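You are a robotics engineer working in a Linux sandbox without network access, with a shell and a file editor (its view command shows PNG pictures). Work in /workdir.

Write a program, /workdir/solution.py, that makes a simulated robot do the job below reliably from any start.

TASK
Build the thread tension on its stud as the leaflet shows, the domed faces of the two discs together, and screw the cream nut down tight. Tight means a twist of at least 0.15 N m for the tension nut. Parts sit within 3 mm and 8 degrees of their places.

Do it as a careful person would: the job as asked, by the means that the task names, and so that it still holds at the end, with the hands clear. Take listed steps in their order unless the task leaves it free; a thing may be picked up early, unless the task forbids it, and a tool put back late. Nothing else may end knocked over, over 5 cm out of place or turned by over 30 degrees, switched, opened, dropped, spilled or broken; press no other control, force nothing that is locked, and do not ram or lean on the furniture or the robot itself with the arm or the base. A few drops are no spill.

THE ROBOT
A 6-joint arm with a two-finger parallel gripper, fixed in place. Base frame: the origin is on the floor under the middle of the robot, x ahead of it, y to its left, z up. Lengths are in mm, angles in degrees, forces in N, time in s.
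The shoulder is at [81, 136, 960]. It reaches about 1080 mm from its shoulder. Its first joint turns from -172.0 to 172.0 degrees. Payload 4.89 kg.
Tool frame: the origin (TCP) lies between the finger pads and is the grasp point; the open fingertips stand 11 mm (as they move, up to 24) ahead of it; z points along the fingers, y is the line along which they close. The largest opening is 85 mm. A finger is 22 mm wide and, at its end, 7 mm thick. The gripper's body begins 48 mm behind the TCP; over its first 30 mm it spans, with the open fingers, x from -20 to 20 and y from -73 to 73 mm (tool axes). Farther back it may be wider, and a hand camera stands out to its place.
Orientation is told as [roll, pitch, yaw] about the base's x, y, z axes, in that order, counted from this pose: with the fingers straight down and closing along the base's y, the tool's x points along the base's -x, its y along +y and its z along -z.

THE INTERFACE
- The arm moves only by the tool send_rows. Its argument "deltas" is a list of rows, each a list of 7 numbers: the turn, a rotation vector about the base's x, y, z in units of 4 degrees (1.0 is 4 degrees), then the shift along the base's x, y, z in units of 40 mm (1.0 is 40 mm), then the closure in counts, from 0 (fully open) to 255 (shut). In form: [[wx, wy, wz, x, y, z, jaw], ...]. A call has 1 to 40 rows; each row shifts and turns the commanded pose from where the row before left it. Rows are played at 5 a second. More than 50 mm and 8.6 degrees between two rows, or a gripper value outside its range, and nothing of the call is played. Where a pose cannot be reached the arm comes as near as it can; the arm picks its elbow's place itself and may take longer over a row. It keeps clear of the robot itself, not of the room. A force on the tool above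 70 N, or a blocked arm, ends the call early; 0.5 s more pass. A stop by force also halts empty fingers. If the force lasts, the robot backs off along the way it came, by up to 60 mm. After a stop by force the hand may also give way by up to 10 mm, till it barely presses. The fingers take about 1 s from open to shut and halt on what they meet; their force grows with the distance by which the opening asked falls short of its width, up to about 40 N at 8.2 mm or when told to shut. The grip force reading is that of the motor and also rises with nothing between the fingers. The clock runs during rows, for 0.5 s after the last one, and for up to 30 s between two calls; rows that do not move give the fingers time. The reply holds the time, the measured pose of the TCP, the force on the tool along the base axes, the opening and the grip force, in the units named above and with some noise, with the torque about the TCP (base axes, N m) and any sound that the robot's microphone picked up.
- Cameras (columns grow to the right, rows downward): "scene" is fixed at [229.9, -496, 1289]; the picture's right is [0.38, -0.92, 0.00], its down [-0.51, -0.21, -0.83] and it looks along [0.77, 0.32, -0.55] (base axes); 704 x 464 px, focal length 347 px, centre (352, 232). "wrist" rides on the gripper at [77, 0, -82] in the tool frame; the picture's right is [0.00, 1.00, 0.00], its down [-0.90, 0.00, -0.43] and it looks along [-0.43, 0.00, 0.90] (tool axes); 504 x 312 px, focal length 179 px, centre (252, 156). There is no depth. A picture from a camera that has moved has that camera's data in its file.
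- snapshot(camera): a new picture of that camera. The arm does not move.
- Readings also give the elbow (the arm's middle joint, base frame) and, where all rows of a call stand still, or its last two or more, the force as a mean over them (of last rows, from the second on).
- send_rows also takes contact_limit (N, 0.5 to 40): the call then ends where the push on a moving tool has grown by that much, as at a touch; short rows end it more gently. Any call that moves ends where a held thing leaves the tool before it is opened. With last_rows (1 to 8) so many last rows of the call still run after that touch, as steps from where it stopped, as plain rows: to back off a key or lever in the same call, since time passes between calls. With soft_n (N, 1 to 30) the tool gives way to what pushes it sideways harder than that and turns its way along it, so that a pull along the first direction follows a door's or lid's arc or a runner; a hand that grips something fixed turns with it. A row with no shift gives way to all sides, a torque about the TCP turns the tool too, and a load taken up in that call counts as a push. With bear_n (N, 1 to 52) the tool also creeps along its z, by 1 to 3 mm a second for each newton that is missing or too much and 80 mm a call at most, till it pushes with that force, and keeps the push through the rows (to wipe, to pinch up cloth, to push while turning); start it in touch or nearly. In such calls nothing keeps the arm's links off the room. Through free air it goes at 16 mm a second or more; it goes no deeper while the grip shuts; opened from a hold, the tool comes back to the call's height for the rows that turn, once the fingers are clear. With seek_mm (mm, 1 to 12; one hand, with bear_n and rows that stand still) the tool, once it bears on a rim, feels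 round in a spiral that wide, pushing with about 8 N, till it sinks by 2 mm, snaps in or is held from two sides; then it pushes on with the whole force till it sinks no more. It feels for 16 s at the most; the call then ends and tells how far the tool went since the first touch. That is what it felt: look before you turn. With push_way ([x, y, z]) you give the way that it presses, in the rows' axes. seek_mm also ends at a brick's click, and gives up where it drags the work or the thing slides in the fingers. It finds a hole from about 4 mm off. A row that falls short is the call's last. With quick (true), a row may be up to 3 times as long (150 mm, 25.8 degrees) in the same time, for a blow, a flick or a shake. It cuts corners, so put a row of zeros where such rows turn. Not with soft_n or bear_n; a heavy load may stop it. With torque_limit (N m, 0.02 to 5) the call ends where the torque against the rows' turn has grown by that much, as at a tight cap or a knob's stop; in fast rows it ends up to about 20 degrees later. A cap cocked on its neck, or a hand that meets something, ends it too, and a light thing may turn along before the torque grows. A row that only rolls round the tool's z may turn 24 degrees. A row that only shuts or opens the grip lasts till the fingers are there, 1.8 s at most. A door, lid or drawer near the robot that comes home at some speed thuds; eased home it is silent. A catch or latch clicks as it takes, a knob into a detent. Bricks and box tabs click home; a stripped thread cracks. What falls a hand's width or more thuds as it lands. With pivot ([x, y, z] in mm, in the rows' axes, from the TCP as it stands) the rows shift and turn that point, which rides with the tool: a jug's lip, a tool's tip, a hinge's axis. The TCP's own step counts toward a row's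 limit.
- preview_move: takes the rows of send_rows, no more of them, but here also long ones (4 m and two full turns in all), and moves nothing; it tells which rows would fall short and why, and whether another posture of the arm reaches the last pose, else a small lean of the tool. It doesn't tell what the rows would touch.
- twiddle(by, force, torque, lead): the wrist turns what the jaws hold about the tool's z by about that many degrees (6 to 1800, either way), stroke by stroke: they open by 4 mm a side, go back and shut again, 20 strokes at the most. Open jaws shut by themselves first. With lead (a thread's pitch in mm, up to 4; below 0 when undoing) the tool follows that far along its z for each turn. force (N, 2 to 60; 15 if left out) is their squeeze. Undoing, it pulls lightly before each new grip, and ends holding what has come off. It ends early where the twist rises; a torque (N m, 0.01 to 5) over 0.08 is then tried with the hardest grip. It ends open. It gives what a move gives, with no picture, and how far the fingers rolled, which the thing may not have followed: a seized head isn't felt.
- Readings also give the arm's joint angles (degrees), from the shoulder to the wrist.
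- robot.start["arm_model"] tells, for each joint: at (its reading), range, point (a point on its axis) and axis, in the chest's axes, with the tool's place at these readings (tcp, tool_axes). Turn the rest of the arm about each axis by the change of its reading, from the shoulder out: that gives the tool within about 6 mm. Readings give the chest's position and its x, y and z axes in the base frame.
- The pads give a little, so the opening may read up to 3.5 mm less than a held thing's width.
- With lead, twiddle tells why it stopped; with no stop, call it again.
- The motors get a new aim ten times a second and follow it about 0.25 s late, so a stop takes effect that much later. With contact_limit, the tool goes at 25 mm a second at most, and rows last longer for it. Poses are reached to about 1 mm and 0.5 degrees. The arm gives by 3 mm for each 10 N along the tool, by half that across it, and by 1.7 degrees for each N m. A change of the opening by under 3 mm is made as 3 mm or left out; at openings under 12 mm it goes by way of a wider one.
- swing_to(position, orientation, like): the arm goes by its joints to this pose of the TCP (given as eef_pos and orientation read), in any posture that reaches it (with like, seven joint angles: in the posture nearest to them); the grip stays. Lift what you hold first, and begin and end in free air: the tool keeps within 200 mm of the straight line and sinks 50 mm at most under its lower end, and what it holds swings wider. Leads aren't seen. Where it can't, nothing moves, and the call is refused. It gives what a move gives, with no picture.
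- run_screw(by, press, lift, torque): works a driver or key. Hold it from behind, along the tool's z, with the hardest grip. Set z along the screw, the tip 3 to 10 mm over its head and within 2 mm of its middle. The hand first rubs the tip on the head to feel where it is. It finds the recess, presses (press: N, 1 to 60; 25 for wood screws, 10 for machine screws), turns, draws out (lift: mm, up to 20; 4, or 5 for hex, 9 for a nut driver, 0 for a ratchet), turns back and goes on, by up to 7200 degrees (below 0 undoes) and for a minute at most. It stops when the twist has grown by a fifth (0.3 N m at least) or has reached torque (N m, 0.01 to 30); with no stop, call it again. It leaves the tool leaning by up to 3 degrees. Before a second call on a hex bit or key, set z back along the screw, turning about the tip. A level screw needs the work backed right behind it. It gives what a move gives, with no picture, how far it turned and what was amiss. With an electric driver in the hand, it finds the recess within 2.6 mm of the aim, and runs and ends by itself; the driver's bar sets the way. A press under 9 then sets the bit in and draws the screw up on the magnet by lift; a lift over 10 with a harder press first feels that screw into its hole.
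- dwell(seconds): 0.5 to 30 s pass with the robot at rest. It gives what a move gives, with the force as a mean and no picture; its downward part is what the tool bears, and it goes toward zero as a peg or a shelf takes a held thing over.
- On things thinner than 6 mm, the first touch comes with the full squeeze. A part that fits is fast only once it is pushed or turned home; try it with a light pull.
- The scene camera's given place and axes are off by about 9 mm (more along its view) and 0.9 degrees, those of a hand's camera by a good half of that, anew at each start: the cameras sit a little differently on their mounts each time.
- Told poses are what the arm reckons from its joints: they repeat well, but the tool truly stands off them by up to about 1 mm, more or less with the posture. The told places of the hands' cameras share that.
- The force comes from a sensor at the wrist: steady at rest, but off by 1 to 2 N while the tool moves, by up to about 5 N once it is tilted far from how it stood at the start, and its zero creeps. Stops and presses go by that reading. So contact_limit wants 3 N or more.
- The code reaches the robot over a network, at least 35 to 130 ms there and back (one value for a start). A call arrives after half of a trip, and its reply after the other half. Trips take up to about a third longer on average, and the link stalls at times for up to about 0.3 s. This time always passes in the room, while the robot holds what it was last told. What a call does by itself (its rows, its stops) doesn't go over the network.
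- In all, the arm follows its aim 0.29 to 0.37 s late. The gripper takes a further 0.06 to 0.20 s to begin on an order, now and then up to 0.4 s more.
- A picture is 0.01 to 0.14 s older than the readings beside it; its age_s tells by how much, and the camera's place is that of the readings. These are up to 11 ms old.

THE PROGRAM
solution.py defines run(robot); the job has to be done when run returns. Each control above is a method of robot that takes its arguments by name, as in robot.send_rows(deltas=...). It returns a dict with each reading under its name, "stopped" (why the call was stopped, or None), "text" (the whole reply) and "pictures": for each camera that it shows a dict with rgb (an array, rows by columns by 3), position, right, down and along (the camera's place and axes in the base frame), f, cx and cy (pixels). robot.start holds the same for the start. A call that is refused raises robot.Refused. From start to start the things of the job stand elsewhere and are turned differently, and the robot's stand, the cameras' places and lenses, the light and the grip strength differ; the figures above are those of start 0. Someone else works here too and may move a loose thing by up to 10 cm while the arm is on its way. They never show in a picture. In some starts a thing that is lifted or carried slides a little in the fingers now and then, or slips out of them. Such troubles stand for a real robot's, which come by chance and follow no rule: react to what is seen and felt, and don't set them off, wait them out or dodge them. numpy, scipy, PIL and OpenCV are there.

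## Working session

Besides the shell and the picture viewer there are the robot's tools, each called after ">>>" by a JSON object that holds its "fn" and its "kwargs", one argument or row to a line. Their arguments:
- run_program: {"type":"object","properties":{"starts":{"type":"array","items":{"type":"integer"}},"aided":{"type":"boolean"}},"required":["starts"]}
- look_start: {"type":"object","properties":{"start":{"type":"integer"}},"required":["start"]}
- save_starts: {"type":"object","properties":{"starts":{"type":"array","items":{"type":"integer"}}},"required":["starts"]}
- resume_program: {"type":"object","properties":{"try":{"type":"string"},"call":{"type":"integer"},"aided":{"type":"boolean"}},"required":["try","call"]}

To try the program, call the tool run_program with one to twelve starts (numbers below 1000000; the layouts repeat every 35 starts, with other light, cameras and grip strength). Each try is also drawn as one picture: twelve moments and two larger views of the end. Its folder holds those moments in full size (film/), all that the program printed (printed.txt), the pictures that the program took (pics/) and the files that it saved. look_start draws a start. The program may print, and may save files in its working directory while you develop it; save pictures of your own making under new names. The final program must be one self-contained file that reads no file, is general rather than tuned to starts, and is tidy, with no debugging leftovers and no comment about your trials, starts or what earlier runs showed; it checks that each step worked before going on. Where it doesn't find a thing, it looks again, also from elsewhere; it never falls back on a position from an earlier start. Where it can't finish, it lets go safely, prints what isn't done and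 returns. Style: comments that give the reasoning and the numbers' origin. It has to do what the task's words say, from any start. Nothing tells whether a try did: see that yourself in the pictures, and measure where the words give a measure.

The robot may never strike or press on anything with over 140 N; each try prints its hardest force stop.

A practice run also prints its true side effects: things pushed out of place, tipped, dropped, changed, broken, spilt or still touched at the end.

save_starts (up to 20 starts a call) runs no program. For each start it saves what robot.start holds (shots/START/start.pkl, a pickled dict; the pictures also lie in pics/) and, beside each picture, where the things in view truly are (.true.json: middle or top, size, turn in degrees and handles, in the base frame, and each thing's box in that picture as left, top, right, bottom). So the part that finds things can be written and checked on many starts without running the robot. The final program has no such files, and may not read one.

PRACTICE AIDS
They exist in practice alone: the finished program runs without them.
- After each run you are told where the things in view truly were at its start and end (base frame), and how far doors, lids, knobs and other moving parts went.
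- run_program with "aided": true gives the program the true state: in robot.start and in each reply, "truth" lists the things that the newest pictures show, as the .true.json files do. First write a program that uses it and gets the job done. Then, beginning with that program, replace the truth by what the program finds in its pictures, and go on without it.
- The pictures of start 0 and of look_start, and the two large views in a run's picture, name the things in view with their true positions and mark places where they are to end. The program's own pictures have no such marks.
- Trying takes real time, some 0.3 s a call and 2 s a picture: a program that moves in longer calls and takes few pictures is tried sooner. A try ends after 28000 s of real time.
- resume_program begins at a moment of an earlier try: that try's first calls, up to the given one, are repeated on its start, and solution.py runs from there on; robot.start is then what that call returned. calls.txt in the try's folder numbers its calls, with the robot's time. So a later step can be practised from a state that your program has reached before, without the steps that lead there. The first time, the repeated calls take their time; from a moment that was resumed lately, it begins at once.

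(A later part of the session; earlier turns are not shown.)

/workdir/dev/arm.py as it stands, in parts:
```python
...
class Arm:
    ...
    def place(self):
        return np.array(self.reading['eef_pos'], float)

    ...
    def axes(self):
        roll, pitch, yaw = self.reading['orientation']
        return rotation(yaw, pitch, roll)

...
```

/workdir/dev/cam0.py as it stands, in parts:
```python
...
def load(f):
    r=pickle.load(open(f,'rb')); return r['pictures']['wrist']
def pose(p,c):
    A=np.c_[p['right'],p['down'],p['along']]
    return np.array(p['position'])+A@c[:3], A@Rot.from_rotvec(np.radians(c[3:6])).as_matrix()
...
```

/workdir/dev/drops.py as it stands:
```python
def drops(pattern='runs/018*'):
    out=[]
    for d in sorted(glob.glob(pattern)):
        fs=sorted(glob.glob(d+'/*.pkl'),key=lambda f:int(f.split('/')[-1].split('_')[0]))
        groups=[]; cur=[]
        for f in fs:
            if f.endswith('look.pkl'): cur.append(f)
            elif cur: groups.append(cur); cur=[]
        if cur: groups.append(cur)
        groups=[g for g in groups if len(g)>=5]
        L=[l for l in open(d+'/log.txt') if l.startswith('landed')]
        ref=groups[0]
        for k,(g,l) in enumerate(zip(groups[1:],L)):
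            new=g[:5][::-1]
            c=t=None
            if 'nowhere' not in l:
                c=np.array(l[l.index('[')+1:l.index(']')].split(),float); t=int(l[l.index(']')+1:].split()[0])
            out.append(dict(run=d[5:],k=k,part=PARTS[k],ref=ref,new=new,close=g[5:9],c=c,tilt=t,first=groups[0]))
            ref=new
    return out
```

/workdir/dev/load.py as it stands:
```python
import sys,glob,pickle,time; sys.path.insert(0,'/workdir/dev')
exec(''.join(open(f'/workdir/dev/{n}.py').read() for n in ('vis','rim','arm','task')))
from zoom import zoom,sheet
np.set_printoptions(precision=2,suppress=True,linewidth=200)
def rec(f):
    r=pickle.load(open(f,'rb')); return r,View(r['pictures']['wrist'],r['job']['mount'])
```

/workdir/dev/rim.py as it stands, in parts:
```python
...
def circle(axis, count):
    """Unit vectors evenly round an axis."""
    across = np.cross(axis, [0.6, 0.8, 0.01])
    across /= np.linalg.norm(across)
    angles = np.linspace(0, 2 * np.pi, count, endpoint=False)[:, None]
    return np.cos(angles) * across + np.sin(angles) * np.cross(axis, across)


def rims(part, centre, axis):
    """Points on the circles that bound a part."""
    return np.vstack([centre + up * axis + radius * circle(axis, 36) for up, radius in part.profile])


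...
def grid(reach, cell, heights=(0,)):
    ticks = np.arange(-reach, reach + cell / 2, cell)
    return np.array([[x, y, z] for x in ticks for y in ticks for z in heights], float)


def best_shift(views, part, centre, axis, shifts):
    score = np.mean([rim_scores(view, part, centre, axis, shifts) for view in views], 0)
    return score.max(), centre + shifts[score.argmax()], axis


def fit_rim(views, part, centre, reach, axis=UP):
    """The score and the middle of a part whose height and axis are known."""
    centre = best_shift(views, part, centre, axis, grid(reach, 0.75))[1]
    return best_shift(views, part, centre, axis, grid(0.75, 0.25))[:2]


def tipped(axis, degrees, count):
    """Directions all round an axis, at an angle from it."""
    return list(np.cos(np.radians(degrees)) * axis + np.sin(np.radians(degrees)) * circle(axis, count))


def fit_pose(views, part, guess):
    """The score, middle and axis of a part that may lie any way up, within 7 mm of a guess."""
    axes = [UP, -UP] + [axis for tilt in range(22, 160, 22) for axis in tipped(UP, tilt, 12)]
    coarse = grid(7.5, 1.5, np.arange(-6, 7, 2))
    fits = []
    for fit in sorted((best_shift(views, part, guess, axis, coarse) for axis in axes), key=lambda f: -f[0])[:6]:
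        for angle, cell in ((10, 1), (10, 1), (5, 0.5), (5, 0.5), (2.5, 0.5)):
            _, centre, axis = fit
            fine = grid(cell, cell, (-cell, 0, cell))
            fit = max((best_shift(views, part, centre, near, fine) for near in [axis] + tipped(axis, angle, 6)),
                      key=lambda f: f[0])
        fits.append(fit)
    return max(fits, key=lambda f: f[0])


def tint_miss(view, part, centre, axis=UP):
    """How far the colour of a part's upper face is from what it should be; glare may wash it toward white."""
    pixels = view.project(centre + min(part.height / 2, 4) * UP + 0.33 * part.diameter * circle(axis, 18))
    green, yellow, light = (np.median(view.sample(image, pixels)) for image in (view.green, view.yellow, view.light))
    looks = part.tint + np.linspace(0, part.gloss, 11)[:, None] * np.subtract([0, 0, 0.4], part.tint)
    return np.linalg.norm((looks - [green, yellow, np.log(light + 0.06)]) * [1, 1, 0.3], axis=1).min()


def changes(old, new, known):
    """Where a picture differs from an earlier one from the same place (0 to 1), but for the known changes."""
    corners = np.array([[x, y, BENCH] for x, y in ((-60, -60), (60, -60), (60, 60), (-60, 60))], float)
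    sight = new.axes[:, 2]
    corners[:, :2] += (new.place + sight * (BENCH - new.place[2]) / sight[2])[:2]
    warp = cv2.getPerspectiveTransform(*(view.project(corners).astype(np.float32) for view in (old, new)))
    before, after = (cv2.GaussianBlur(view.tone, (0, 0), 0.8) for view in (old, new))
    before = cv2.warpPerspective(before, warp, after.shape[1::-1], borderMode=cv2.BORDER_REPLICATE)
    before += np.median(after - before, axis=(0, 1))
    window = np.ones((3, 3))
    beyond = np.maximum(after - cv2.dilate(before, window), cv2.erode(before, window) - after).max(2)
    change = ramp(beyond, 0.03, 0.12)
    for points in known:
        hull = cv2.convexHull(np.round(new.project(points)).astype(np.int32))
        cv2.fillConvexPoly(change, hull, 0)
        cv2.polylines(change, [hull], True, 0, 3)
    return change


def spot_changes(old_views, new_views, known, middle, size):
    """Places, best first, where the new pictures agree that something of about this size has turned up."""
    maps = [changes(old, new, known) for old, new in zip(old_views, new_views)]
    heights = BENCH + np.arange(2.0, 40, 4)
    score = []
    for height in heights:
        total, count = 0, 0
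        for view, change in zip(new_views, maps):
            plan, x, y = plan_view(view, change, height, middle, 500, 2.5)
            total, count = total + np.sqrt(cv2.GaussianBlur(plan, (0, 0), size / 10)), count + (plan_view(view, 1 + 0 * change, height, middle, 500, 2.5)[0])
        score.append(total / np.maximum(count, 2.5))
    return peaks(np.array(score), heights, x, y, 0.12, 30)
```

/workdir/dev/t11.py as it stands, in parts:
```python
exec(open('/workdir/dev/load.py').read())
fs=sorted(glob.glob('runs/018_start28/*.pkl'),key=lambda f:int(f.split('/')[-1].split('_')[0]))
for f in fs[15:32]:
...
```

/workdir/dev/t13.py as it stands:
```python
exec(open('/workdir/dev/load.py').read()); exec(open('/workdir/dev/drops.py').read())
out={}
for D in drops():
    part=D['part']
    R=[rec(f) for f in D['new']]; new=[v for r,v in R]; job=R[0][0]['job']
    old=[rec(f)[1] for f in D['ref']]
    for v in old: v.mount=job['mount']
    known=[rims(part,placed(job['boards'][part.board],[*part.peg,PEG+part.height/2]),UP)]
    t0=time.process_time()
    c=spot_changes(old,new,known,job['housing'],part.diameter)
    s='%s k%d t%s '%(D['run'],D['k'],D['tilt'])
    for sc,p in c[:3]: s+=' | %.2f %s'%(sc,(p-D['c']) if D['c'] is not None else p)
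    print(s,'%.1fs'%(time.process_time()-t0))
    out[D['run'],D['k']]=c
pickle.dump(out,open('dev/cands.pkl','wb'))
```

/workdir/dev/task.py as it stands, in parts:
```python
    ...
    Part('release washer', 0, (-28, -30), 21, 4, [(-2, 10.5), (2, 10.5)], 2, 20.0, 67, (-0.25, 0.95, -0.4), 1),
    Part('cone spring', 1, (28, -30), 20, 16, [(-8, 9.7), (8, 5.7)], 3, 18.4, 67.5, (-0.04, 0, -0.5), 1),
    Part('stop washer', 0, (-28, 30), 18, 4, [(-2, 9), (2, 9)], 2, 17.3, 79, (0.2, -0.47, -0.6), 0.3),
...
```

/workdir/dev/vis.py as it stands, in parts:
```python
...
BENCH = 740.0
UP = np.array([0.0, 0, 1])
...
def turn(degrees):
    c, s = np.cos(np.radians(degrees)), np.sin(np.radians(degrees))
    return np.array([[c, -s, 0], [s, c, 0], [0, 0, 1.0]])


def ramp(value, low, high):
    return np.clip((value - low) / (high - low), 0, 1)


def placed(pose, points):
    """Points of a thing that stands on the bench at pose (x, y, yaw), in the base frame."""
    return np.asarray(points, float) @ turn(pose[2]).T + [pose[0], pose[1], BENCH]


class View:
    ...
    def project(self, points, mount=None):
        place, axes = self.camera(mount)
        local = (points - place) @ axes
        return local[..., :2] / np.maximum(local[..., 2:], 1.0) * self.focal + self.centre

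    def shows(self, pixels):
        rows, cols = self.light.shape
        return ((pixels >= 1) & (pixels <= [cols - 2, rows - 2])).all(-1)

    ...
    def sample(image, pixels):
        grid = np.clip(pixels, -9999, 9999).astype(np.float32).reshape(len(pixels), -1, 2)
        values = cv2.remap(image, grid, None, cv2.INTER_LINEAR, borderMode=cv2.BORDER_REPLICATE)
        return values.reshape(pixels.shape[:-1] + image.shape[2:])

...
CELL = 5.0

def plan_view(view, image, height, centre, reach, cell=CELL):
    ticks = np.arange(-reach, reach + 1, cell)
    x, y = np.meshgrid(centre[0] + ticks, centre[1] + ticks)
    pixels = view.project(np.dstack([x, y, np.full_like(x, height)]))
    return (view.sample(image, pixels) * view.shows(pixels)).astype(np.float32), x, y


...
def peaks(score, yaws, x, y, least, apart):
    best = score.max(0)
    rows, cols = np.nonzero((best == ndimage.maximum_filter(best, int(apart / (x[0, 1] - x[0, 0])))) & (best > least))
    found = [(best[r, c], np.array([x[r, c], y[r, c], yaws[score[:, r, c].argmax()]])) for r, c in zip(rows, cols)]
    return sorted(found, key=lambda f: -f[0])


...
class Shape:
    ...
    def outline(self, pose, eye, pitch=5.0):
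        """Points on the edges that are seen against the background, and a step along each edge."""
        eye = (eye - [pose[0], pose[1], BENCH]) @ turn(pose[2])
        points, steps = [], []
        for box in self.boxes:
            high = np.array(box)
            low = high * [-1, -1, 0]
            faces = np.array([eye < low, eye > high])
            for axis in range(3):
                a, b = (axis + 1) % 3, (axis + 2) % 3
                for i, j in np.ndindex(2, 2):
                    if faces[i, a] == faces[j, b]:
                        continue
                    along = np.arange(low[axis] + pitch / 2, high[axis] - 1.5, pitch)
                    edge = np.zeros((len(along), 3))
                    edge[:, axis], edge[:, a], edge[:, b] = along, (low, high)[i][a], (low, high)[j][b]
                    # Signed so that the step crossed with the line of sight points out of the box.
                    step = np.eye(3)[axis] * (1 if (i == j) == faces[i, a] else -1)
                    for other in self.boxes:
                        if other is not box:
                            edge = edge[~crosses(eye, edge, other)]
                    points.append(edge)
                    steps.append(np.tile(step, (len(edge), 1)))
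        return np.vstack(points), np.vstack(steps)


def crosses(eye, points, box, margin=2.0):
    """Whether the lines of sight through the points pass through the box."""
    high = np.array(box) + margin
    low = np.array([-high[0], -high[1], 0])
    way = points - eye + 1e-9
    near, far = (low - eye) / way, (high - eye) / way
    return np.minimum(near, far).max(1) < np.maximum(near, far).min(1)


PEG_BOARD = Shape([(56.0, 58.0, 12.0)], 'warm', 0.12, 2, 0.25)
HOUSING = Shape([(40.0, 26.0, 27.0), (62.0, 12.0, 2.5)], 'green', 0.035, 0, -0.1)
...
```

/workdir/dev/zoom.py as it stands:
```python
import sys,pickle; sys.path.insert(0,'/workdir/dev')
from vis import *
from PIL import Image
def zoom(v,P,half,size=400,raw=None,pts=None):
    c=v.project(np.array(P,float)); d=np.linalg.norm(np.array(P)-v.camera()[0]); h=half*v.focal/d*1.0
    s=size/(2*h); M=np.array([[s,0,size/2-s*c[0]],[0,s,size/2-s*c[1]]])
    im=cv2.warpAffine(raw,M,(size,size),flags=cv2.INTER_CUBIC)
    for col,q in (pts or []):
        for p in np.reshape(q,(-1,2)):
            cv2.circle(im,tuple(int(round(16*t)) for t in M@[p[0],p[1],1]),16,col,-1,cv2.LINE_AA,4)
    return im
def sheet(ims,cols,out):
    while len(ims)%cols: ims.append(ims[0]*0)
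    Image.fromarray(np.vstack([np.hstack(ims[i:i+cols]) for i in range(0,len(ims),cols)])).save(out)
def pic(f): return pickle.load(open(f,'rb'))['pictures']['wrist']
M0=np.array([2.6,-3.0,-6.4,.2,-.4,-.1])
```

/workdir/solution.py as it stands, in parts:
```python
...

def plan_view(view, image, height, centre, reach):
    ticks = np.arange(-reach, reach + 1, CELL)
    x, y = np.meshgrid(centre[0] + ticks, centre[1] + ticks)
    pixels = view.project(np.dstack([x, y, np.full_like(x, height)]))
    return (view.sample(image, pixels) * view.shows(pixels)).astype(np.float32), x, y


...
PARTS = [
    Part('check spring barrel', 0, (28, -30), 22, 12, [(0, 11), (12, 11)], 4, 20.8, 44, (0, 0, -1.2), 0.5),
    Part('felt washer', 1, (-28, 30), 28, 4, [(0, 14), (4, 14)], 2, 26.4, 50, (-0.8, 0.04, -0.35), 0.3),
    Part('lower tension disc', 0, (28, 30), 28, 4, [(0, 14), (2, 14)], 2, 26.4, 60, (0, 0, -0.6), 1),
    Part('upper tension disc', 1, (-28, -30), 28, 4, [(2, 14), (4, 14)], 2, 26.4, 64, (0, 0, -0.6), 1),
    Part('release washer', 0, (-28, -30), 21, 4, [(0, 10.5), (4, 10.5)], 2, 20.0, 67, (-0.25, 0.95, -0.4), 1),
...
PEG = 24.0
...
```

View /workdir/dev/m1.png

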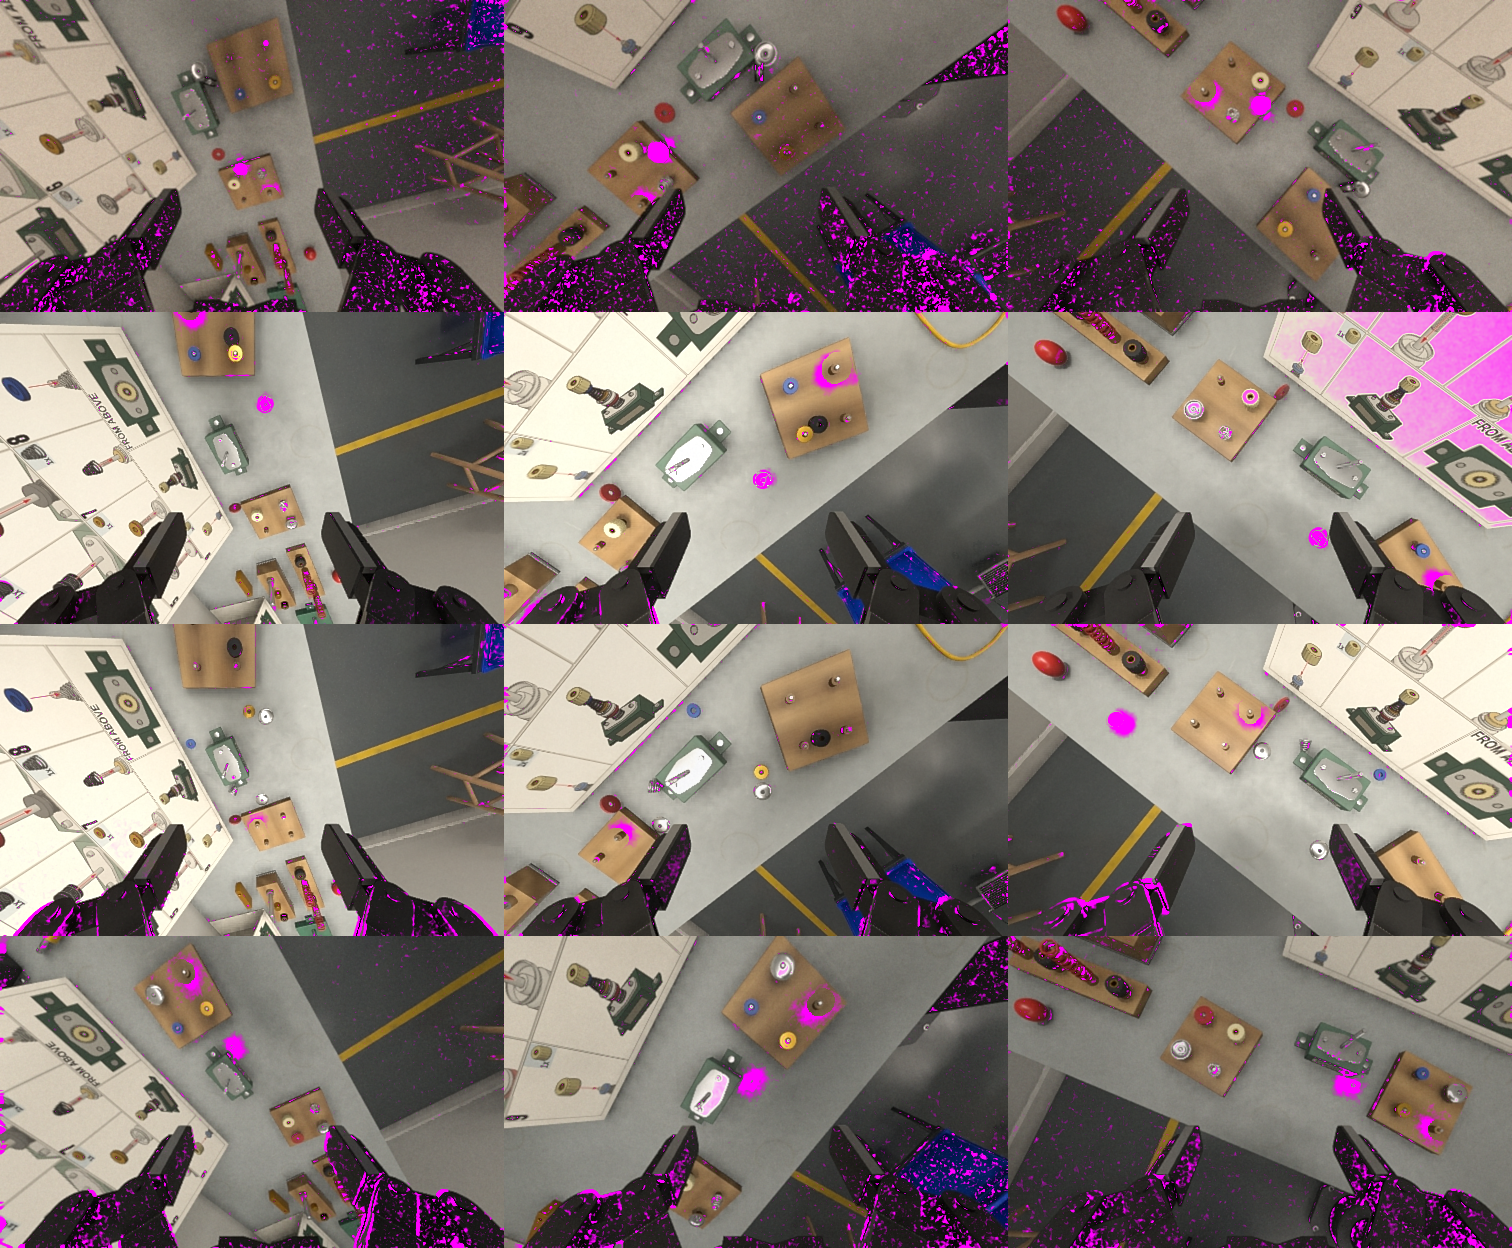

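```bash
cd /workdir; python3 - <<'E'
s=open('/workdir/dev/rim.py').read()
s=s[:s.index("def changes(")]
s+='''def changes(old, new, known):
    """How much each pixel differs from an earlier picture from the same place (0 to 1), and whether it counts."""
    sight = new.axes[:, 2]
    square = new.place + sight * (BENCH - new.place[2]) / sight[2] + grid(60, 120)
    warp = cv2.getPerspectiveTransform(*(view.project(square).astype(np.float32) for view in (old, new)))
    # The root evens out the grain, and the cut at 1.2 the glare.
    before, after = (cv2.GaussianBlur(np.sqrt(np.minimum(view.rgb, 1.2)), (0, 0), 0.7) for view in (old, new))
    before = cv2.warpPerspective(before, warp, after.shape[1::-1], borderMode=cv2.BORDER_REPLICATE)
    window = np.ones((3, 3))  # The two may be a pixel out of register.
    beyond = np.maximum(after - cv2.dilate(before, window), cv2.erode(before, window) - after).max(2)
    # What is dark in both is the floor, or a finger in the way.
    counts = (np.maximum(before, after).max(2) > 0.55).astype(np.float32)
    for points in known:
        hull = cv2.convexHull(np.round(new.project(points)).astype(np.int32))
        cv2.fillConvexPoly(counts, hull, 0)
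        cv2.polylines(counts, [hull], True, 0, 3)
    return ramp(beyond, 0.03, 0.15) * counts, counts


def spot_changes(old_views, new_views, known, middle, size):
    """Places, best first, where the new pictures agree that something of about this size has turned up."""
    maps = [changes(old, new, known) for old, new in zip(old_views, new_views)]
    heights = BENCH + np.arange(3.0, 40, 4)
    score = []
    for height in heights:
        sums = 0
        for view, images in zip(new_views, maps):
            plan, x, y = plan_view(view, np.dstack(images), height, middle, 500, 2.5)
            sums = sums + plan
        changed, seen = np.moveaxis(cv2.GaussianBlur(sums, (0, 0), size / 4 / 2.5), 2, 0)
        # One picture alone counts for half, and of two heights that fit alike the lower is the likelier.
        score.append(changed / (seen + 1) - (height - BENCH) / 1000)
    return peaks(np.array(score), heights, x, y, 0.08, 30)
'''
open('/workdir/dev/rim.py','w').write(s)
s=open('/workdir/dev/vis.py').read()
s=s.replace("    return (view.sample(image, pixels) * view.shows(pixels)).astype(np.float32), x, y","    plan = view.sample(image, pixels).astype(np.float32)\n    plan[~view.shows(pixels)] = 0\n    return plan, x, y")
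open('/workdir/dev/vis.py','w').write(s)
E
python3 dev/t13.py | sed 's/018_start//' | cut -c1-110
```

```text
23 k0 t90  | 0.70 [-0.69  4.19 -7.  ] | 0.18 [-105.69  -13.31   -7.  ] | 0.17 [-460.69  -80.81   -7.  ] 1.1s
23 k1 t0  | 0.75 [-1.19 -1.31  1.  ] | 0.31 [-16.19 116.19   1.  ] | 0.08 [-63.69 306.19   1.  ] 0.9s
23 k2 tNone  | 0.28 [365.81 615.19 743.  ] | 0.12 [ 728.31 1057.69  743.  ] | 0.12 [868.31 947.69 743.  ] 0.9s
23 k3 t180  | 0.69 [  3.81   6.19 -13.  ] | 0.28 [-38.69  76.19 -13.  ] | 0.25 [-281.19  361.19   15.  ] 0.9s
23 k4 t180  | 0.65 [ 1.81 -1.31  1.  ] | 0.40 [-275.69  466.19   21.  ] | 0.37 [486.81 248.69   1.  ] 0.9s
23 k5 t111  | 0.66 [  1.31   8.69 -19.  ] | 0.32 [473.81 251.19 -19.  ] | 0.31 [-393.69 -296.31  -19.  ] 0.8s
23 k6 t0  | 0.72 [  2.31  -2.31 -13.  ] | 0.15 [-395.19  -87.31  -13.  ] | 0.11 [477.31 480.19 -13.  ] 0.8s
23 k7 tNone  | 0.57 [450.81 807.69 743.  ] | 0.22 [383.31 825.19 743.  ] | 0.19 [ 790.81 1122.69  743.  ] 0.8s
25 k0 t0  | 0.61 [ 1.65 -1.58 -5.  ] | 0.26 [581.65 568.42 -17.  ] | 0.15 [359.15 390.92 -17.  ] 0.8s
25 k1 t84  | 0.72 [  4.65   4.92 -11.  ] | 0.35 [-40.35  82.42  -7.  ] | 0.28 [454.65 134.92   1.  ] 0.8s
25 k2 t0  | 0.31 [-1.35  2.42  1.  ] | 0.31 [  51.15 -152.58    9.  ] | 0.16 [593.65 317.42  13.  ] 0.8s
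25 k3 t0  | 0.33 [-28.35  92.92   9.  ] | 0.32 [526.65 155.42   9.  ] | 0.29 [526.65 312.92   1.  ] 0.8s
25 k4 t0  | 0.59 [-0.35  1.42  1.  ] | 0.35 [569.65 488.92   1.  ] | 0.21 [-25.35 -98.58   1.  ] 0.8s
25 k5 t111  | 0.56 [ 4.15 -2.58 -5.  ] | 0.37 [481.65 199.92   7.  ] | 0.17 [-135.85  422.42   -5.  ] 0.8s
25 k6 t0  | 0.77 [-0.85  0.42  1.  ] | 0.14 [-235.85  555.42   37.  ] | 0.14 [-173.35  555.42   37.  ] 0.8s
25 k7 t180  | 0.35 [ 6.15 -7.58 -3.  ] | 0.31 [ 131.15 -157.58   -3.  ] | 0.18 [616.15 -52.58   9.  ] 0.8s
27 k0 t90  | 0.68 [ 5.34 -1.36 -7.  ] | 0.29 [-124.66   16.14    1.  ] | 0.28 [ 325.34 -541.36   -3.  ] 0.8s
27 k1 t0  | 0.63 [-1.66  3.14  1.  ] | 0.40 [ 393.34 -304.36    9.  ] | 0.35 [  10.84 -431.86    1.  ] 0.8s
27 k2 t0  | 0.67 [ -4.66  -2.36 -13.  ] | 0.28 [ 655.34 -324.86   -5.  ] | 0.23 [ 435.34 -512.36   -9.  ] 0.8s
27 k3 t180  | 0.67 [ 7.34 -0.36 -9.  ] | 0.37 [17.34 42.14 -9.  ] | 0.20 [-245.16  387.14  -13.  ] 0.8s
27 k4 t180  | 0.71 [ 0.84 -0.86  1.  ] | 0.21 [ 60.84 466.64  37.  ] | 0.21 [-166.66  324.14    1.  ] 0.8s
27 k5 t95  | 0.39 [-4.66  5.64 -6.  ] | 0.36 [  15.34 -471.86   -6.  ] | 0.26 [ 320.34 -521.86    2.  ] 0.9s
27 k6 t0  | 0.76 [2.34 1.14 1.  ] | 0.29 [ 544.84 -256.36    1.  ] | 0.28 [ 557.34 -236.36    1.  ] 1.0s
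27 k7 t180  | 0.50 [-6.16  9.14 -3.  ] | 0.32 [-146.16  481.64   -3.  ] | 0.29 [ 396.34 -295.86   -3.  ] 0.9s
28 k0 t168  | 0.80 [-0.68 -1.95 -5.  ] | 0.41 [126.82 568.05  23.  ] | 0.38 [ 24.32 568.05  23.  ] 0.9s
28 k1 tNone  | 0.75 [349.82 772.55 743.  ] | 0.34 [387.32 910.05 751.  ] | 0.22 [  94.82 1202.55  743.  ] 0.9s
28 k2 tNone  | 0.45 [364.82 665.05 743.  ] | 0.33 [-112.68  660.05  743.  ] | 0.25 [ 887.32 1085.05  775.  ] 0
28 k3 t38  | 0.40 [-38.18 243.55  -7.  ] | 0.36 [524.32 476.05  -7.  ] | 0.35 [216.82 541.05  -7.  ] 0.9s
28 k4 t0  | 0.68 [-0.18  1.05  1.  ] | 0.27 [-447.68  -21.45    1.  ] | 0.12 [122.32 536.05   1.  ] 1.0s
28 k5 t22  | 0.45 [-0.68 -7.45 -8.  ] | 0.41 [204.32 380.05   8.  ] | 0.39 [129.32 430.05  16.  ] 0.9s
28 k6 t0  | 0.72 [-1.68  0.55  1.  ] | 0.37 [563.32 435.55  37.  ] | 0.27 [-351.68  -76.95    1.  ] 0.9s
28 k7 t0  | 0.62 [ 0.32  5.05 -3.  ] | 0.30 [-4.68 40.05  1.  ] | 0.24 [490.32 275.05  33.  ] 0.9s
29 k0 t180  | 0.80 [ 1.7  -0.32 -3.  ] | 0.32 [564.2  -52.82  29.  ] | 0.29 [ 209.2  -377.82   -3.  ] 0.9s
29 k1 t180  | 0.75 [-1.3   0.18  1.  ] | 0.18 [78.7  42.68  1.  ] | 0.08 [-168.8   405.18    1.  ] 1.0s
29 k2 t0  | 0.36 [-1.8   0.18  1.  ] | 0.27 [603.2  232.68  25.  ] | 0.26 [-96.8  -37.32   5.  ] 0.9s
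29 k3 t180  | 0.67 [ 5.2  -0.82 -9.  ] | 0.33 [32.7  29.18 -5.  ] | 0.09 [372.7  -63.32 -13.  ] 0.9s
29 k4 t0  | 0.66 [-1.8   0.68 -9.  ] | 0.29 [-299.3  -139.32  -13.  ] | 0.26 [-274.3  -126.82    7.  ] 0.9s
29 k5 t111  | 0.33 [  222.2  -1327.32   751.  ] | 0.26 [  182.2  -2044.82   735.  ] | 0.25 [  222.2  -1354.82 
29 k6 tNone  | 0.26 [605.2   62.18 779.  ] | 0.25 [1087.7  -932.82  779.  ] | 0.22 [ 910.2  -937.82  779.  ] 0
29 k7 tNone  | 0.65 [ 975.2  -475.32  743.  ] | 0.17 [ 870.2  -385.32  743.  ] | 0.11 [1077.7  -937.82  779.  
30 k0 t0  | 0.72 [-2.58  1.52  3.  ] | 0.20 [ 392.42 -475.98  -17.  ] | 0.19 [-292.58  381.52  -17.  ] 0.8s
30 k1 t0  | 0.69 [  3.42  -5.48 -18.  ] | 0.47 [ 475.92 -275.48  -26.  ] | 0.47 [ 418.42 -235.48   -2.  ] 0.8s
30 k2 tNone  | 0.43 [1219.92 -707.48  747.  ] | 0.41 [1219.92 -727.48  743.  ] | 0.29 [ 747.42 -314.98  743.  
30 k3 tNone  | 0.38 [ 804.92 -407.48  743.  ] | 0.25 [ 892.42 -357.48  759.  ] 0.9s
30 k4 tNone  | 0.57 [ 617.42 -312.48  743.  ] | 0.35 [1149.92 -662.48  779.  ] | 0.33 [1219.92 -652.48  763.  
30 k5 tNone  | 0.62 [ 772.42 -359.98  743.  ] | 0.22 [ 904.92 -852.48  743.  ] | 0.21 [ 879.92 -859.98  743.  
```

```bash
cd /workdir; python3 - <<'E'
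s=open('/workdir/dev/rim.py').read()
s=s[:s.index("def spot_changes(")]
s+='''def spot_changes(old_views, new_views, known, ground, size):
    """Points of the ground (a grid), best first, where something of about this size has turned up."""
    sums = sum(view.sample(np.dstack(changes(old, view, known)), view.project(ground))
               * view.shows(view.project(ground))[..., None] for old, view in zip(old_views, new_views))
    cell = np.linalg.norm((ground[0, 1] - ground[0, 0])[:2])
    changed, seen = np.moveaxis(cv2.GaussianBlur(sums, (0, 0), size / 4 / cell), 2, 0)
    score = changed / (seen + 1)  # One picture alone counts for half.
    tops = (score == ndimage.maximum_filter(score, int(size / cell))) & (score > 0.08)
    return ground[tops][np.argsort(-score[tops])]
'''
s=s.replace('''    coarse = grid(7.5, 1.5, np.arange(-6, 7, 2))
''','''    coarse = grid(9, 1.5, np.arange(-5, 11, 2.5))
''')
open('/workdir/dev/rim.py','w').write(s)
s=open('/workdir/dev/vis.py').read()
s=s.replace("def plan_view(view, image, height, centre, reach, cell=CELL):\n    ticks = np.arange(-reach, reach + 1, cell)","def plan_view(view, image, height, centre, reach):\n    ticks = np.arange(-reach, reach + 1, CELL)")
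s=s.replace('''def crosses(''','''    def top(self, pose, points):
        """The shape's height under each point."""
        local = abs((points - placed(pose, [0, 0, 0])) @ turn(pose[2]))
        return np.max([(local[..., :2] < box[:2]).all(-1) * box[2] for box in self.boxes], 0)


def crosses(''').replace("        return np.vstack(points), np.vstack(steps)\n\n\n","        return np.vstack(points), np.vstack(steps)\n\n")
open('/workdir/dev/vis.py','w').write(s)
E
cat > dev/t13.py <<'E'
exec(open('/workdir/dev/load.py').read()); exec(open('/workdir/dev/drops.py').read())
from multiprocessing import Pool
cv2.setNumThreads(1)
def one(D):
    part=D['part']
    R=[rec(f) for f in D['new']]; new=[v for r,v in R]; job=R[0][0]['job']
    old=[rec(f)[1] for f in D['ref']]
    for v in old: v.mount=job['mount']
    known=[rims(part,placed(job['boards'][part.board],[*part.peg,PEG+part.height/2]),UP)]
    t0=time.process_time()
    ground=placed(job['housing'],grid(450,2.5)).reshape(361,361,3)
    ground[...,2]+=np.max([PEG_BOARD.top(job['boards'][0],ground),PEG_BOARD.top(job['boards'][1],ground),HOUSING.top(job['housing'],ground)],0)+part.height/2
    c=spot_changes(old,new,known,ground,part.diameter)
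    s='%s k%d t%s n%d'%(D['run'][-2:],D['k'],D['tilt'],len(c))
    for p in c[:3]:
        sc,ce,ax=fit_pose(new,part,p)
        so=best_shift(old,part,ce,ax,grid(1,1))[0]
        ti=np.median([tint_miss(v,part,ce,ax) for v in new])
        s+=' | %s %.2f %.2f t%.2f %s %d'%(np.round(p-D['c']).astype(int) if D['c'] is not None else '',sc,so,ti,np.round(ce-D['c']).astype(int) if D['c'] is not None else np.round(ce),np.degrees(np.arccos(ax[2])))
    return s+' %.0fs'%(time.process_time()-t0)
with Pool(2) as p:
    for l in p.imap(one,drops()): print(' '.join(l.split()),flush=True)
E
timeout 570 python3 dev/t13.py
```

```text
23 k0 t90 n5 | [-1 7 -4] 0.73 0.14 t0.03 [0 0 0] 86 | [-103 -9 8] 0.26 0.31 t0.31 [-99 -14 16] 78 | [480 321 -4] 0.21 0.19 t0.11 [490 315 1] 147 10s
23 k1 t0 n3 | [1 1 0] 0.99 0.05 t0.12 [ 1 1 -2] 8 | [-17 109 12] 0.39 0.26 t0.44 [-10 117 21] 89 | [-63 308 0] 0.57 0.57 t0.46 [-72 318 10] 84 10s
23 k2 tNone n3 | 0.61 0.23 t0.03 [360. 616. 748.] 10 | 0.42 0.33 t0.02 [ 742. 1049. 756.] 94 | 0.41 0.40 t0.29 [314. 620. 765.] 104 9s
23 k3 t180 n2 | [ 1 4 -2] 0.86 0.26 t0.02 [-1 1 -1] 10 | [-40 68 -2] 0.42 0.36 t0.32 [-43 80 5] 85 6s
23 k4 t180 n4 | [ 2 -2 0] 0.94 0.12 t0.14 [ 1 -1 -1] 160 | [493 251 0] 0.36 0.33 t0.12 [505 239 4] 133 | [-147 308 0] 0.42 0.37 t0.11 [-142 304 -8] 90 9s
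23 k5 t111 n18 | [ 0 -2 -2] 0.58 0.14 t0.12 [ 0 1 -3] 101 | [-383 -288 -14] 0.26 0.21 t0.30 [-373 -291 -14] 30 | [464 243 -14] 0.27 0.21 t0.04 [462 238 -12] 21 9s
23 k6 t0 n4 | [ 0 0 -2] 0.69 0.10 t0.08 [ 1 0 -2] 146 | [208 383 -14] 0.31 0.27 t0.36 [212 388 -7] 120 | [-370 -67 -14] 0.27 0.23 t0.38 [-382 -54 -6] 45 10s
23 k7 tNone n3 | 0.81 0.10 t0.09 [460. 815. 743.] 2 | 0.46 0.46 t0.16 [381. 809. 758.] 85 | 0.30 0.23 t0.14 [ 795. 1119. 740.] 110 9s
25 k0 t0 n5 | [ 2 -2 -2] 0.56 0.10 t0.04 [ 0 0 -2] 123 | [357 389 -14] 0.31 0.24 t0.15 [348 383 -18] 81 | [429 451 -14] 0.20 0.20 t0.20 [418 459 -12] 94 10s
25 k1 t84 n6 | [ 5 5 -12] 0.95 0.09 t0.14 [ 2 0 -2] 89 | [-43 75 0] 0.40 0.21 t0.45 [-41 86 8] 101 | [-495 -253 -12] 0.21 0.16 t0.66 [-496 -248 -20] 126 10s
25 k2 t0 n2 | [-1 2 0] 0.54 0.04 t0.03 [-3 1 0] 28 | [ 49 -150 12] 0.37 0.26 t0.32 [ 44 -162 20] 101 7s
25 k3 t0 n4 | [-28 93 12] 0.40 0.32 t0.31 [-27 104 21] 122 | [-1 0 0] 0.67 0.70 t0.34 [ 7 12 10] 60 | [446 341 0] 0.34 0.32 t0.01 [448 332 -8] 95 10s
25 k4 t0 n27 | [0 1 0] 0.56 0.06 t0.10 [0 1 2] 28 | [-23 -94 12] 0.58 0.22 t0.41 [-16 -88 21] 15 | [ -5 -86 12] 0.57 0.35 t0.41 [-15 -88 21] 40 9s
25 k5 t111 n26 | [ 2 -3 0] 0.62 0.10 t0.02 [ 2 1 -2] 107 | [ 69 372 0] 0.33 0.28 t0.20 [ 65 369 2] 13 | [179 330 0] 0.10 0.09 t0.03 [166 337 12] 42 9s
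25 k6 t0 n12 | [-1 0 0] 0.94 0.06 t0.09 [ 0 0 -2] 1 | [386 348 0] 0.36 0.30 t0.42 [378 339 -6] 66 | [369 341 0] 0.35 0.21 t0.42 [375 335 -6] 110 9s
25 k7 t180 n5 | [ 6 -10 0] 0.44 0.11 t0.33 [ 1 -1 1] 46 | [ 126 -170 12] 0.39 0.23 t0.14 [ 127 -173 10] 78 | [-231 -135 0] 0.22 0.18 t0.33 [-230 -125 13] 87 9s
27 k0 t90 n11 | [ 5 1 -4] 0.92 0.04 t0.02 [0 1 0] 91 | [-120 16 8] 0.26 0.27 t0.35 [-124 9 12] 64 | [ 152 -463 -4] 0.29 0.21 t0.11 [ 148 -473 2] 105 10s
27 k1 t0 n10 | [1 4 0] 0.84 0.07 t0.10 [ 1 1 -2] 12 | [ 22 -444 0] 0.31 0.25 t0.56 [ 20 -456 4] 101 | [ 345 -373 0] 0.20 0.14 t0.57 [ 353 -365 -4] 32 10s
27 k2 t0 n3 | [ 0 0 -2] 0.57 0.11 t0.03 [-1 1 -4] 19 | [ 607 -391 -14] 0.24 0.18 t0.02 [ 619 -378 -16] 147 | [ 367 -429 -14] 0.23 0.21 t0.05 [ 366 -417 -22] 90 10s
27 k3 t180 n6 | [ 2 0 -2] 0.61 0.13 t0.02 [ 1 0 -2] 177 | [10 40 -2] 0.38 0.28 t0.35 [21 44 4] 94 | [-247 389 -14] 0.29 0.28 t0.16 [-254 400 -1] 117 10s
27 k4 t180 n10 | [ 1 -1 0] 0.91 0.12 t0.08 [0 0 2] 23 | [-168 326 0] 0.22 0.12 t0.35 [-159 337 2] 127 | [-68 259 0] 0.39 0.36 t0.31 [-63 246 -4] 75 10s
27 k5 t95 n9 | [-7 6 -1] 0.54 0.17 t0.02 [-1 0 -2] 93 | [ 12 -459 -1] 0.23 0.22 t0.05 [ 3 -462 4] 105 | [ 262 -478 -1] 0.17 0.14 t0.03 [ 252 -484 -1] 27 9s
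27 k6 t0 n4 | [0 1 0] 0.96 0.05 t0.11 [ 1 0 -2] 6 | [517 205 0] 0.45 0.42 t0.49 [505 195 4] 132 | [-48 78 12] 0.43 0.54 t0.68 [-56 77 16] 64 9s
27 k7 t180 n7 | [-9 9 0] 0.82 0.02 t0.10 [0 1 0] 2 | [-145 476 0] 0.24 0.15 t0.40 [-150 484 9] 62 | [46 87 12] 0.40 0.40 t0.14 [36 94 12] 73 9s
28 k0 t168 n8 | [-1 1 -2] 0.94 0.09 t0.07 [ 0 0 -3] 10 | [336 371 -2] 0.24 0.24 t0.20 [339 364 5] 100 | [462 266 -2] 0.27 0.21 t0.21 [465 276 9] 138 9s
28 k1 tNone n2 | 0.99 0.07 t0.17 [349. 774. 740.] 6 | 0.41 0.17 t0.43 [388. 920. 762.] 101 6s
28 k2 tNone n8 | 0.64 0.16 t0.04 [363. 668. 749.] 139 | 0.30 0.32 t0.31 [328. 558. 761.] 105 | 0.45 0.35 t0.22 [789. 965. 752.] 61 10s
28 k3 t38 n12 | [-38 233 4] 0.42 0.38 t0.34 [-41 244 12] 89 | [-13 129 -8] 0.67 0.15 t0.03 [-11 129 -6] 166 | [422 277 -8] 0.33 0.23 t0.24 [410 282 4] 55 10s
28 k4 t0 n2 | [0 1 0] 0.95 0.04 t0.16 [0 0 2] 162 | [-353 28 0] 0.21 0.17 t0.55 [-347 29 6] 129 7s
28 k5 t22 n10 | [-1 -7 -3] 0.48 0.13 t0.02 [-1 -1 -8] 156 | [329 228 -3] 0.25 0.19 t0.05 [322 217 10] 132 | [464 123 -3] 0.20 0.16 t0.06 [465 123 4] 90 10s
28 k6 t0 n32 | [-2 0 0] 0.76 0.11 t0.06 [ 0 0 -4] 9 | [-354 -77 0] 0.28 0.19 t0.50 [-353 -79 -6] 115 | [-334 -65 0] 0.26 0.21 t0.48 [-324 -62 5] 108 10s
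28 k7 t0 n6 | [-2 3 0] 0.88 0.16 t0.09 [-1 0 0] 8 | [-7 33 12] 0.39 0.33 t0.17 [-10 28 6] 141 | [360 308 0] 0.26 0.22 t0.25 [351 311 -8] 75 10s
29 k0 t180 n7 | [2 0 0] 1.00 0.03 t0.04 [ 0 0 -3] 6 | [ 206 -373 0] 0.26 0.24 t0.22 [ 211 -363 6] 53 | [-128 142 12] 0.25 0.21 t0.31 [-139 137 10] 110 10s
29 k1 t180 n2 | [-1 0 0] 0.94 0.16 t0.08 [ 0 0 -1] 4 | [74 45 12] 0.41 0.28 t0.45 [85 40 20] 56 6s
29 k2 t0 n6 | [-2 0 0] 0.62 0.08 t0.02 [-2 3 -4] 127 | [-92 -35 12] 0.28 0.32 t0.33 [-103 -29 23] 83 | [-22 375 0] 0.28 0.19 t0.14 [-30 383 0] 134 10s
29 k3 t180 n2 | [ 3 -1 -2] 0.61 0.07 t0.02 [0 1 0] 169 | [30 29 -2] 0.40 0.35 t0.31 [41 25 7] 86 6s
29 k4 t0 n5 | [-2 1 -2] 0.76 0.21 t0.12 [-1 1 -4] 16 | [-302 -139 -14] 0.31 0.22 t0.15 [-305 -147 -3] 53 | [-302 28 -14] 0.25 0.10 t0.24 [-314 26 0] 75 10s
29 k5 t111 n9 | [ 172 -2033 740] 0.18 0.14 t0.04 [ 164 -2036 736] 161 | [ 30 -1938 740] 0.23 0.18 t0.03 [ 42 -1932 750] 117 | [ 139 -2013 740] 0.25 0.21 t0.03 [ 142 -2004 734] 113 10s
29 k6 tNone n9 | 0.21 0.07 t0.38 [ 342. -329. 750.] 95 | 0.26 0.19 t0.41 [632. 21. 740.] 46 | 0.41 0.36 t0.42 [1014. -667. 753.] 73 10s
29 k7 tNone n3 | 0.83 0.03 t0.08 [ 982. -479. 746.] 2 | 0.39 0.35 t0.14 [ 861. -384. 758.] 87 | 0.32 0.27 t0.16 [ 947. -813. 754.] 59 9s
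30 k0 t0 n5 | [-5 2 -2] 0.85 0.14 t0.06 [ 0 1 -2] 178 | [ 387 -471 -14] 0.26 0.25 t0.13 [ 383 -466 0] 85 | [-75 67 -2] 0.28 0.32 t0.27 [-83 61 0] 97 10s
30 k1 t0 n19 | [ 1 -1 -4] 0.89 0.33 t0.11 [ 0 -1 -2] 11 | [143 19 -19] 0.37 0.25 t0.45 [155 13 -12] 92 | [ 148 -431 -31] 0.31 0.25 t0.54 [ 150 -418 -36] 85 10s
30 k2 tNone n5 | 0.75 0.03 t0.03 [ 749. -317. 742.] 173 | 0.41 0.26 t0.05 [ 895. -860. 754.] 116 | 0.33 0.33 t0.10 [ 914. -808. 734.] 70 11s
30 k3 tNone n2 | 0.69 0.08 t0.02 [ 805. -408. 750.] 134 | 0.38 0.30 t0.34 [ 907. -365. 762.] 92 7s
30 k4 tNone n5 | 0.60 0.15 t0.12 [ 619. -313. 758.] 156 | 0.32 0.28 t0.12 [ 981. -786. 736.] 91 | 0.35 0.32 t0.17 [ 898. -857. 755.] 65 10s
30 k5 tNone n7 | 0.74 0.04 t0.03 [ 775. -361. 748.] 110 | 0.34 0.29 t0.05 [ 890. -842. 741.] 87 | 0.26 0.23 t0.04 [ 872. -838. 742.] 161 10s
```

```bash
cd /workdir; sed -i 's/\[(-8, 9.7), (8, 5.7)\]/[(-8, 9.7), (0, 8), (8, 4.6)]/' dev/task.py; cat > dev/t15.py <<'E'
exec(open('/workdir/dev/load.py').read()); exec(open('/workdir/dev/drops.py').read())
from multiprocessing import Pool
cv2.setNumThreads(1)
def lip(view,c):
    L=[view.sample(view.light,view.project(c+h*UP+r*circle(UP,36))) for r,h in ((9.3,0.5),(11.3,1.3),(13.1,2))]
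    return np.median(np.log((np.minimum(L[0],L[2])+.1)/(L[1]+.1))), np.median(np.log((L[2]+.1)/(L[1]+.1)))
def one(D):
    part=D['part']
    R=[rec(f) for f in D['close']]; V=[v for r,v in R]; job=R[0][0]['job']
    g=D['c']+[3,-2,0]
    sup=BENCH+max(PEG_BOARD.top(job['boards'][0],g),PEG_BOARD.top(job['boards'][1],g),HOUSING.top(job['housing'],g))
    s='%s k%d t%3d z%+.0f'%(D['run'][-2:],D['k'],D['tilt'],D['c'][2]-sup)
    g[2]=sup+part.height/2
    for ax in (UP,-UP)[:1+(D['k'] in (2,3,5))]:
        sc,c=fit_rim(V,part,g,9,ax); s+=' | flat %.2f %s'%(sc,(c-D['c'])[:2].round(1))
    if D['k'] in (2,3): s+=' lip '+str(np.array([lip(v,c) for v in V]).T.ravel())
    if part.height>10:
        best=[]
        for ax in tipped(UP,111 if D['k']==5 else 90,24):
            g[2]=sup-rims(part,0*UP,ax)[:,2].min()
            best.append(fit_rim(V,part,g,9,ax))
        sc,c=max(best,key=lambda b:b[0]); s+=' | side %.2f %s'%(sc,(c-D['c']).round(1))
    g[2]=sup+part.height/2
    sc,c,ax=fit_pose(V,part,g)
    s+=' | free %.2f %s %d'%(sc,(c-D['c']).round(0),np.degrees(np.arccos(ax[2])))
    return s
with Pool(2) as p:
    for l in p.imap(one,sorted([D for D in drops() if D['c'] is not None and D['c'][2]>700],key=lambda D:D['k'])): print(' '.join(l.split()),flush=True)
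E
timeout 570 python3 dev/t15.py
```

```text
23 k0 t 90 z+10 | flat 0.52 [-1.5 -0.8] | side 0.81 [-0.2 -0.8 1. ] | free 0.83 [ 0. 0. -0.] 87
25 k0 t 0 z+8 | flat 0.89 [0.8 1. ] | side 0.58 [ 1.8 -2.5 3. ] | free 0.92 [ 0. 0. -1.] 1
27 k0 t 90 z+10 | flat 0.61 [ 1. -2.5] | side 0.88 [-0.8 1.2 1. ] | free 0.92 [ 0. 0. -1.] 92
28 k0 t168 z+8 | flat 0.84 [-0.2 -0.2] | side 0.60 [-3. -2. 3.] | free 0.90 [-0. -0. -1.] 10
29 k0 t180 z+6 | flat 1.00 [-0.2 -0.2] | side 0.64 [-0.8 3.8 5. ] | free 1.00 [ 0. -0. -2.] 0
30 k0 t 0 z+20 | flat 0.57 [ 1. -1.8] | side 0.53 [ 1.2 -3.8 -9. ] | free 0.99 [ 0. 0. -1.] 2
23 k1 t 0 z+2 | flat 0.96 [0. 0.2] | free 0.97 [ 0. 0. -1.] 4
25 k1 t 84 z+14 | flat 0.22 [ 1.8 -5.2] | free 0.88 [ 1. 0. -1.] 93
27 k1 t 0 z+2 | flat 0.94 [-0.2 1. ] | free 0.98 [ 0. 0. -2.] 4
29 k1 t180 z+2 | flat 0.92 [-0.5 0. ] | free 0.93 [-0. 0. -1.] 6
30 k1 t 0 z+6 | flat 0.73 [ 0.5 -1.2] | free 0.86 [0. 0. 0.] 7
25 k2 t 0 z+2 | flat 0.77 [0.8 0.5] | flat 0.70 [-0.2 0.2] lip [-0.03 0.04 -0.12 -0.11 -0.01 0.11 -0.12 -0.11] | free 0.78 [0. 0. 0.] 2
27 k2 t 0 z+4 | flat 0.62 [1.8 1. ] | flat 0.58 [0.8 0.8] lip [-0.17 -0.09 -0.21 -0.16 -0.17 -0.09 -0.21 -0.16] | free 0.62 [ 2. 1. -2.] 6
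29 k2 t 0 z+2 | flat 0.65 [0.2 0. ] | flat 0.57 [0. 0.5] lip [-0.16 0.1 -0.13 -0.26 -0.16 0.1 -0.13 -0.26] | free 0.66 [ 1. -0. 2.] 14
23 k3 t180 z+4 | flat 0.76 [1.2 0.2] | flat 0.72 [2.2 1.5] lip [-0.06 -0.3 -0.13 -0.12 -0.01 -0.12 -0.13 -0.12] | free 0.82 [-2. 0. -0.] 11
25 k3 t 0 z+2 | flat 0.64 [ 0.8 -0.2] | flat 0.64 [1.5 0.2] lip [-0.09 -0.08 -0.11 -0.11 -0.06 -0.08 -0.1 -0.1 ] | free 0.68 [ 1. 0. -2.] 6
27 k3 t180 z+4 | flat 0.73 [1. 0.] | flat 0.72 [ 1.2 -1.8] lip [-0.01 -0.28 -0.09 -0.06 0.04 -0.18 -0.09 -0.06] | free 0.79 [ 0. 2. -1.] 11
28 k3 t 38 z+10 | flat 0.38 [ 0. -3.5] | flat 0.36 [-0.5 -3.5] lip [-0.09 -0.04 -0.03 -0.05 -0.01 0.09 0.01 0.02] | free 0.66 [ 2. -0. -6.] 43
29 k3 t180 z+4 | flat 0.76 [-0.8 -1. ] | flat 0.72 [-0.2 -1. ] lip [-0.02 -0.41 0.2 0.17 0.03 -0.32 0.21 0.17] | free 0.85 [-1. 0. 4.] 173
23 k4 t180 z+2 | flat 0.86 [ 0.5 -0.2] | free 0.88 [ 0. 0. -0.] 12
25 k4 t 0 z+2 | flat 0.73 [-0.2 0.5] | free 0.77 [0. 2. 0.] 23
27 k4 t180 z+2 | flat 0.89 [-0.8 1. ] | free 0.92 [ 0. 0. -2.] 9
28 k4 t 0 z+2 | flat 0.93 [-0.2 -0.5] | free 0.94 [ 0. -0. -1.] 2
29 k4 t 0 z+4 | flat 0.81 [-0.5 0.2] | free 0.84 [-1. 0. -1.] 1
23 k5 t111 z+10 | flat 0.41 [0.8 2.8] | flat 0.38 [-0.2 -1.2] | side 0.53 [-0.5 0.5 -2.5] | free 0.57 [-0. 0. -1.] 114
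25 k5 t111 z+8 | flat 0.38 [2.8 2.2] | flat 0.38 [0. 0.2] | side 0.65 [ 1.2 0.5 -0.5] | free 0.71 [1. 0. 0.] 111
27 k5 t 95 z+9 | flat 0.46 [ 4. -2.8] | flat 0.39 [1.8 2.2] | side 0.52 [ 3. 3. -1.5] | free 0.59 [ 0. 0. -1.] 93
28 k5 t 22 z+11 | flat 0.48 [-1. 0.8] | flat 0.41 [-3.5 -1.2] | side 0.45 [-4.2 2. -3.5] | free 0.55 [-4. 0. 2.] 19
23 k6 t 0 z+4 | flat 0.71 [0.5 0. ] | free 0.73 [-0. -0. 1.] 21
25 k6 t 0 z+2 | flat 0.89 [0.2 0. ] | free 0.90 [ 0. 0. -0.] 6
27 k6 t 0 z+2 | flat 0.88 [0.5 0.8] | free 0.92 [ 0. 0. -2.] 177
28 k6 t 0 z+2 | flat 0.84 [-0.2 -0.5] | free 0.85 [ 0. 0. -2.] 2
25 k7 t180 z+6 | flat 0.77 [1. 0.] | side 0.56 [ 3.8 -5.8 6.3] | free 0.77 [1. 0. 0.] 2
27 k7 t180 z+6 | flat 0.56 [-0.2 1. ] | side 0.33 [-0.5 -0.8 6.3] | free 0.58 [ 0. 0. -1.] 2
28 k7 t 0 z+6 | flat 0.85 [-0.8 0. ] | side 0.51 [1.2 0.8 6.3] | free 0.85 [-1. 0. 0.] 2
```

```bash
cd /workdir; cat > dev/t16.py <<'E'
exec(open('/workdir/dev/load.py').read()); exec(open('/workdir/dev/drops.py').read())
S=[]
for f in sorted(glob.glob('runs/01[478]*/*_pre.pkl')):
    r=pickle.load(open(f,'rb')); k=r['job']['done']
    if k in (2,3):
        r,v=rec(f); part=PARTS[k]
        S.append((k==3,'peg',[v],placed(r['job']['boards'][part.board],[*part.peg,PEG+2])))
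for D in drops():
    if D['k'] in (2,3) and D['tilt'] in (0,180): S.append((D['tilt']==180,D['run'],[rec(f)[1] for f in D['close'][2:]],D['c']))
def groove(view,c,r,d):
    sh=grid(2.5,0.5)[:,None]
    L=[np.log(view.sample(view.light,view.project(c+UP*1.5+sh+q*circle(UP,36)))+0.1) for q in (r-d,r,r+d)]
    return np.percentile(np.minimum(L[0],L[2])-L[1],40,axis=1).max()
for r in (11,11.5,12,12.5):
  for d in (1.3,1.8):
    g=np.array([np.mean([groove(v,c,r,d) for v in V]) for cup,n,V,c in S]); cup=np.array([s[0] for s in S]); peg=np.array([s[1]=='peg' for s in S])
    print(r,d,'cup',np.percentile(g[cup&peg],[0,10,50]),g[cup&~peg],'dome',np.percentile(g[~cup&peg],[50,90,100]),g[~cup&~peg])
E
python3 dev/t16.py
```

```text
11 1.3 cup [-0.01  0.    0.06] [-0.09 -0.06 -0.01] dome [-0.05 -0.01  0.01] [ 0.    0.   -0.    0.01]
11 1.8 cup [0.04 0.1  0.2 ] [-0.04 -0.01  0.06] dome [-0.07  0.01  0.03] [0.07 0.04 0.02 0.03]
11.5 1.3 cup [0.06 0.13 0.19] [0.07 0.09 0.11] dome [-0.05 -0.01 -0.  ] [0.02 0.02 0.   0.02]
11.5 1.8 cup [0.15 0.2  0.3 ] [0.1  0.14 0.22] dome [-0.05 -0.01  0.  ] [0.07 0.06 0.03 0.04]
12 1.3 cup [-0.02  0.04  0.14] [0.03 0.09 0.31] dome [-0.03 -0.01  0.  ] [ 0.01 -0.   -0.04  0.02]
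12 1.8 cup [-0.02  0.03  0.13] [0.02 0.07 0.37] dome [-0.02  0.01  0.03] [ 0.06  0.11 -0.03  0.05]
12.5 1.3 cup [-0.16 -0.13 -0.01] [-0.05 -0.01  0.12] dome [-0.01  0.    0.02] [ 0.05  0.03 -0.01  0.05]
12.5 1.8 cup [-0.16 -0.13 -0.07] [-0.09 -0.02  0.06] dome [-0.01  0.02  0.03] [0.1  0.1  0.01 0.1 ]
```

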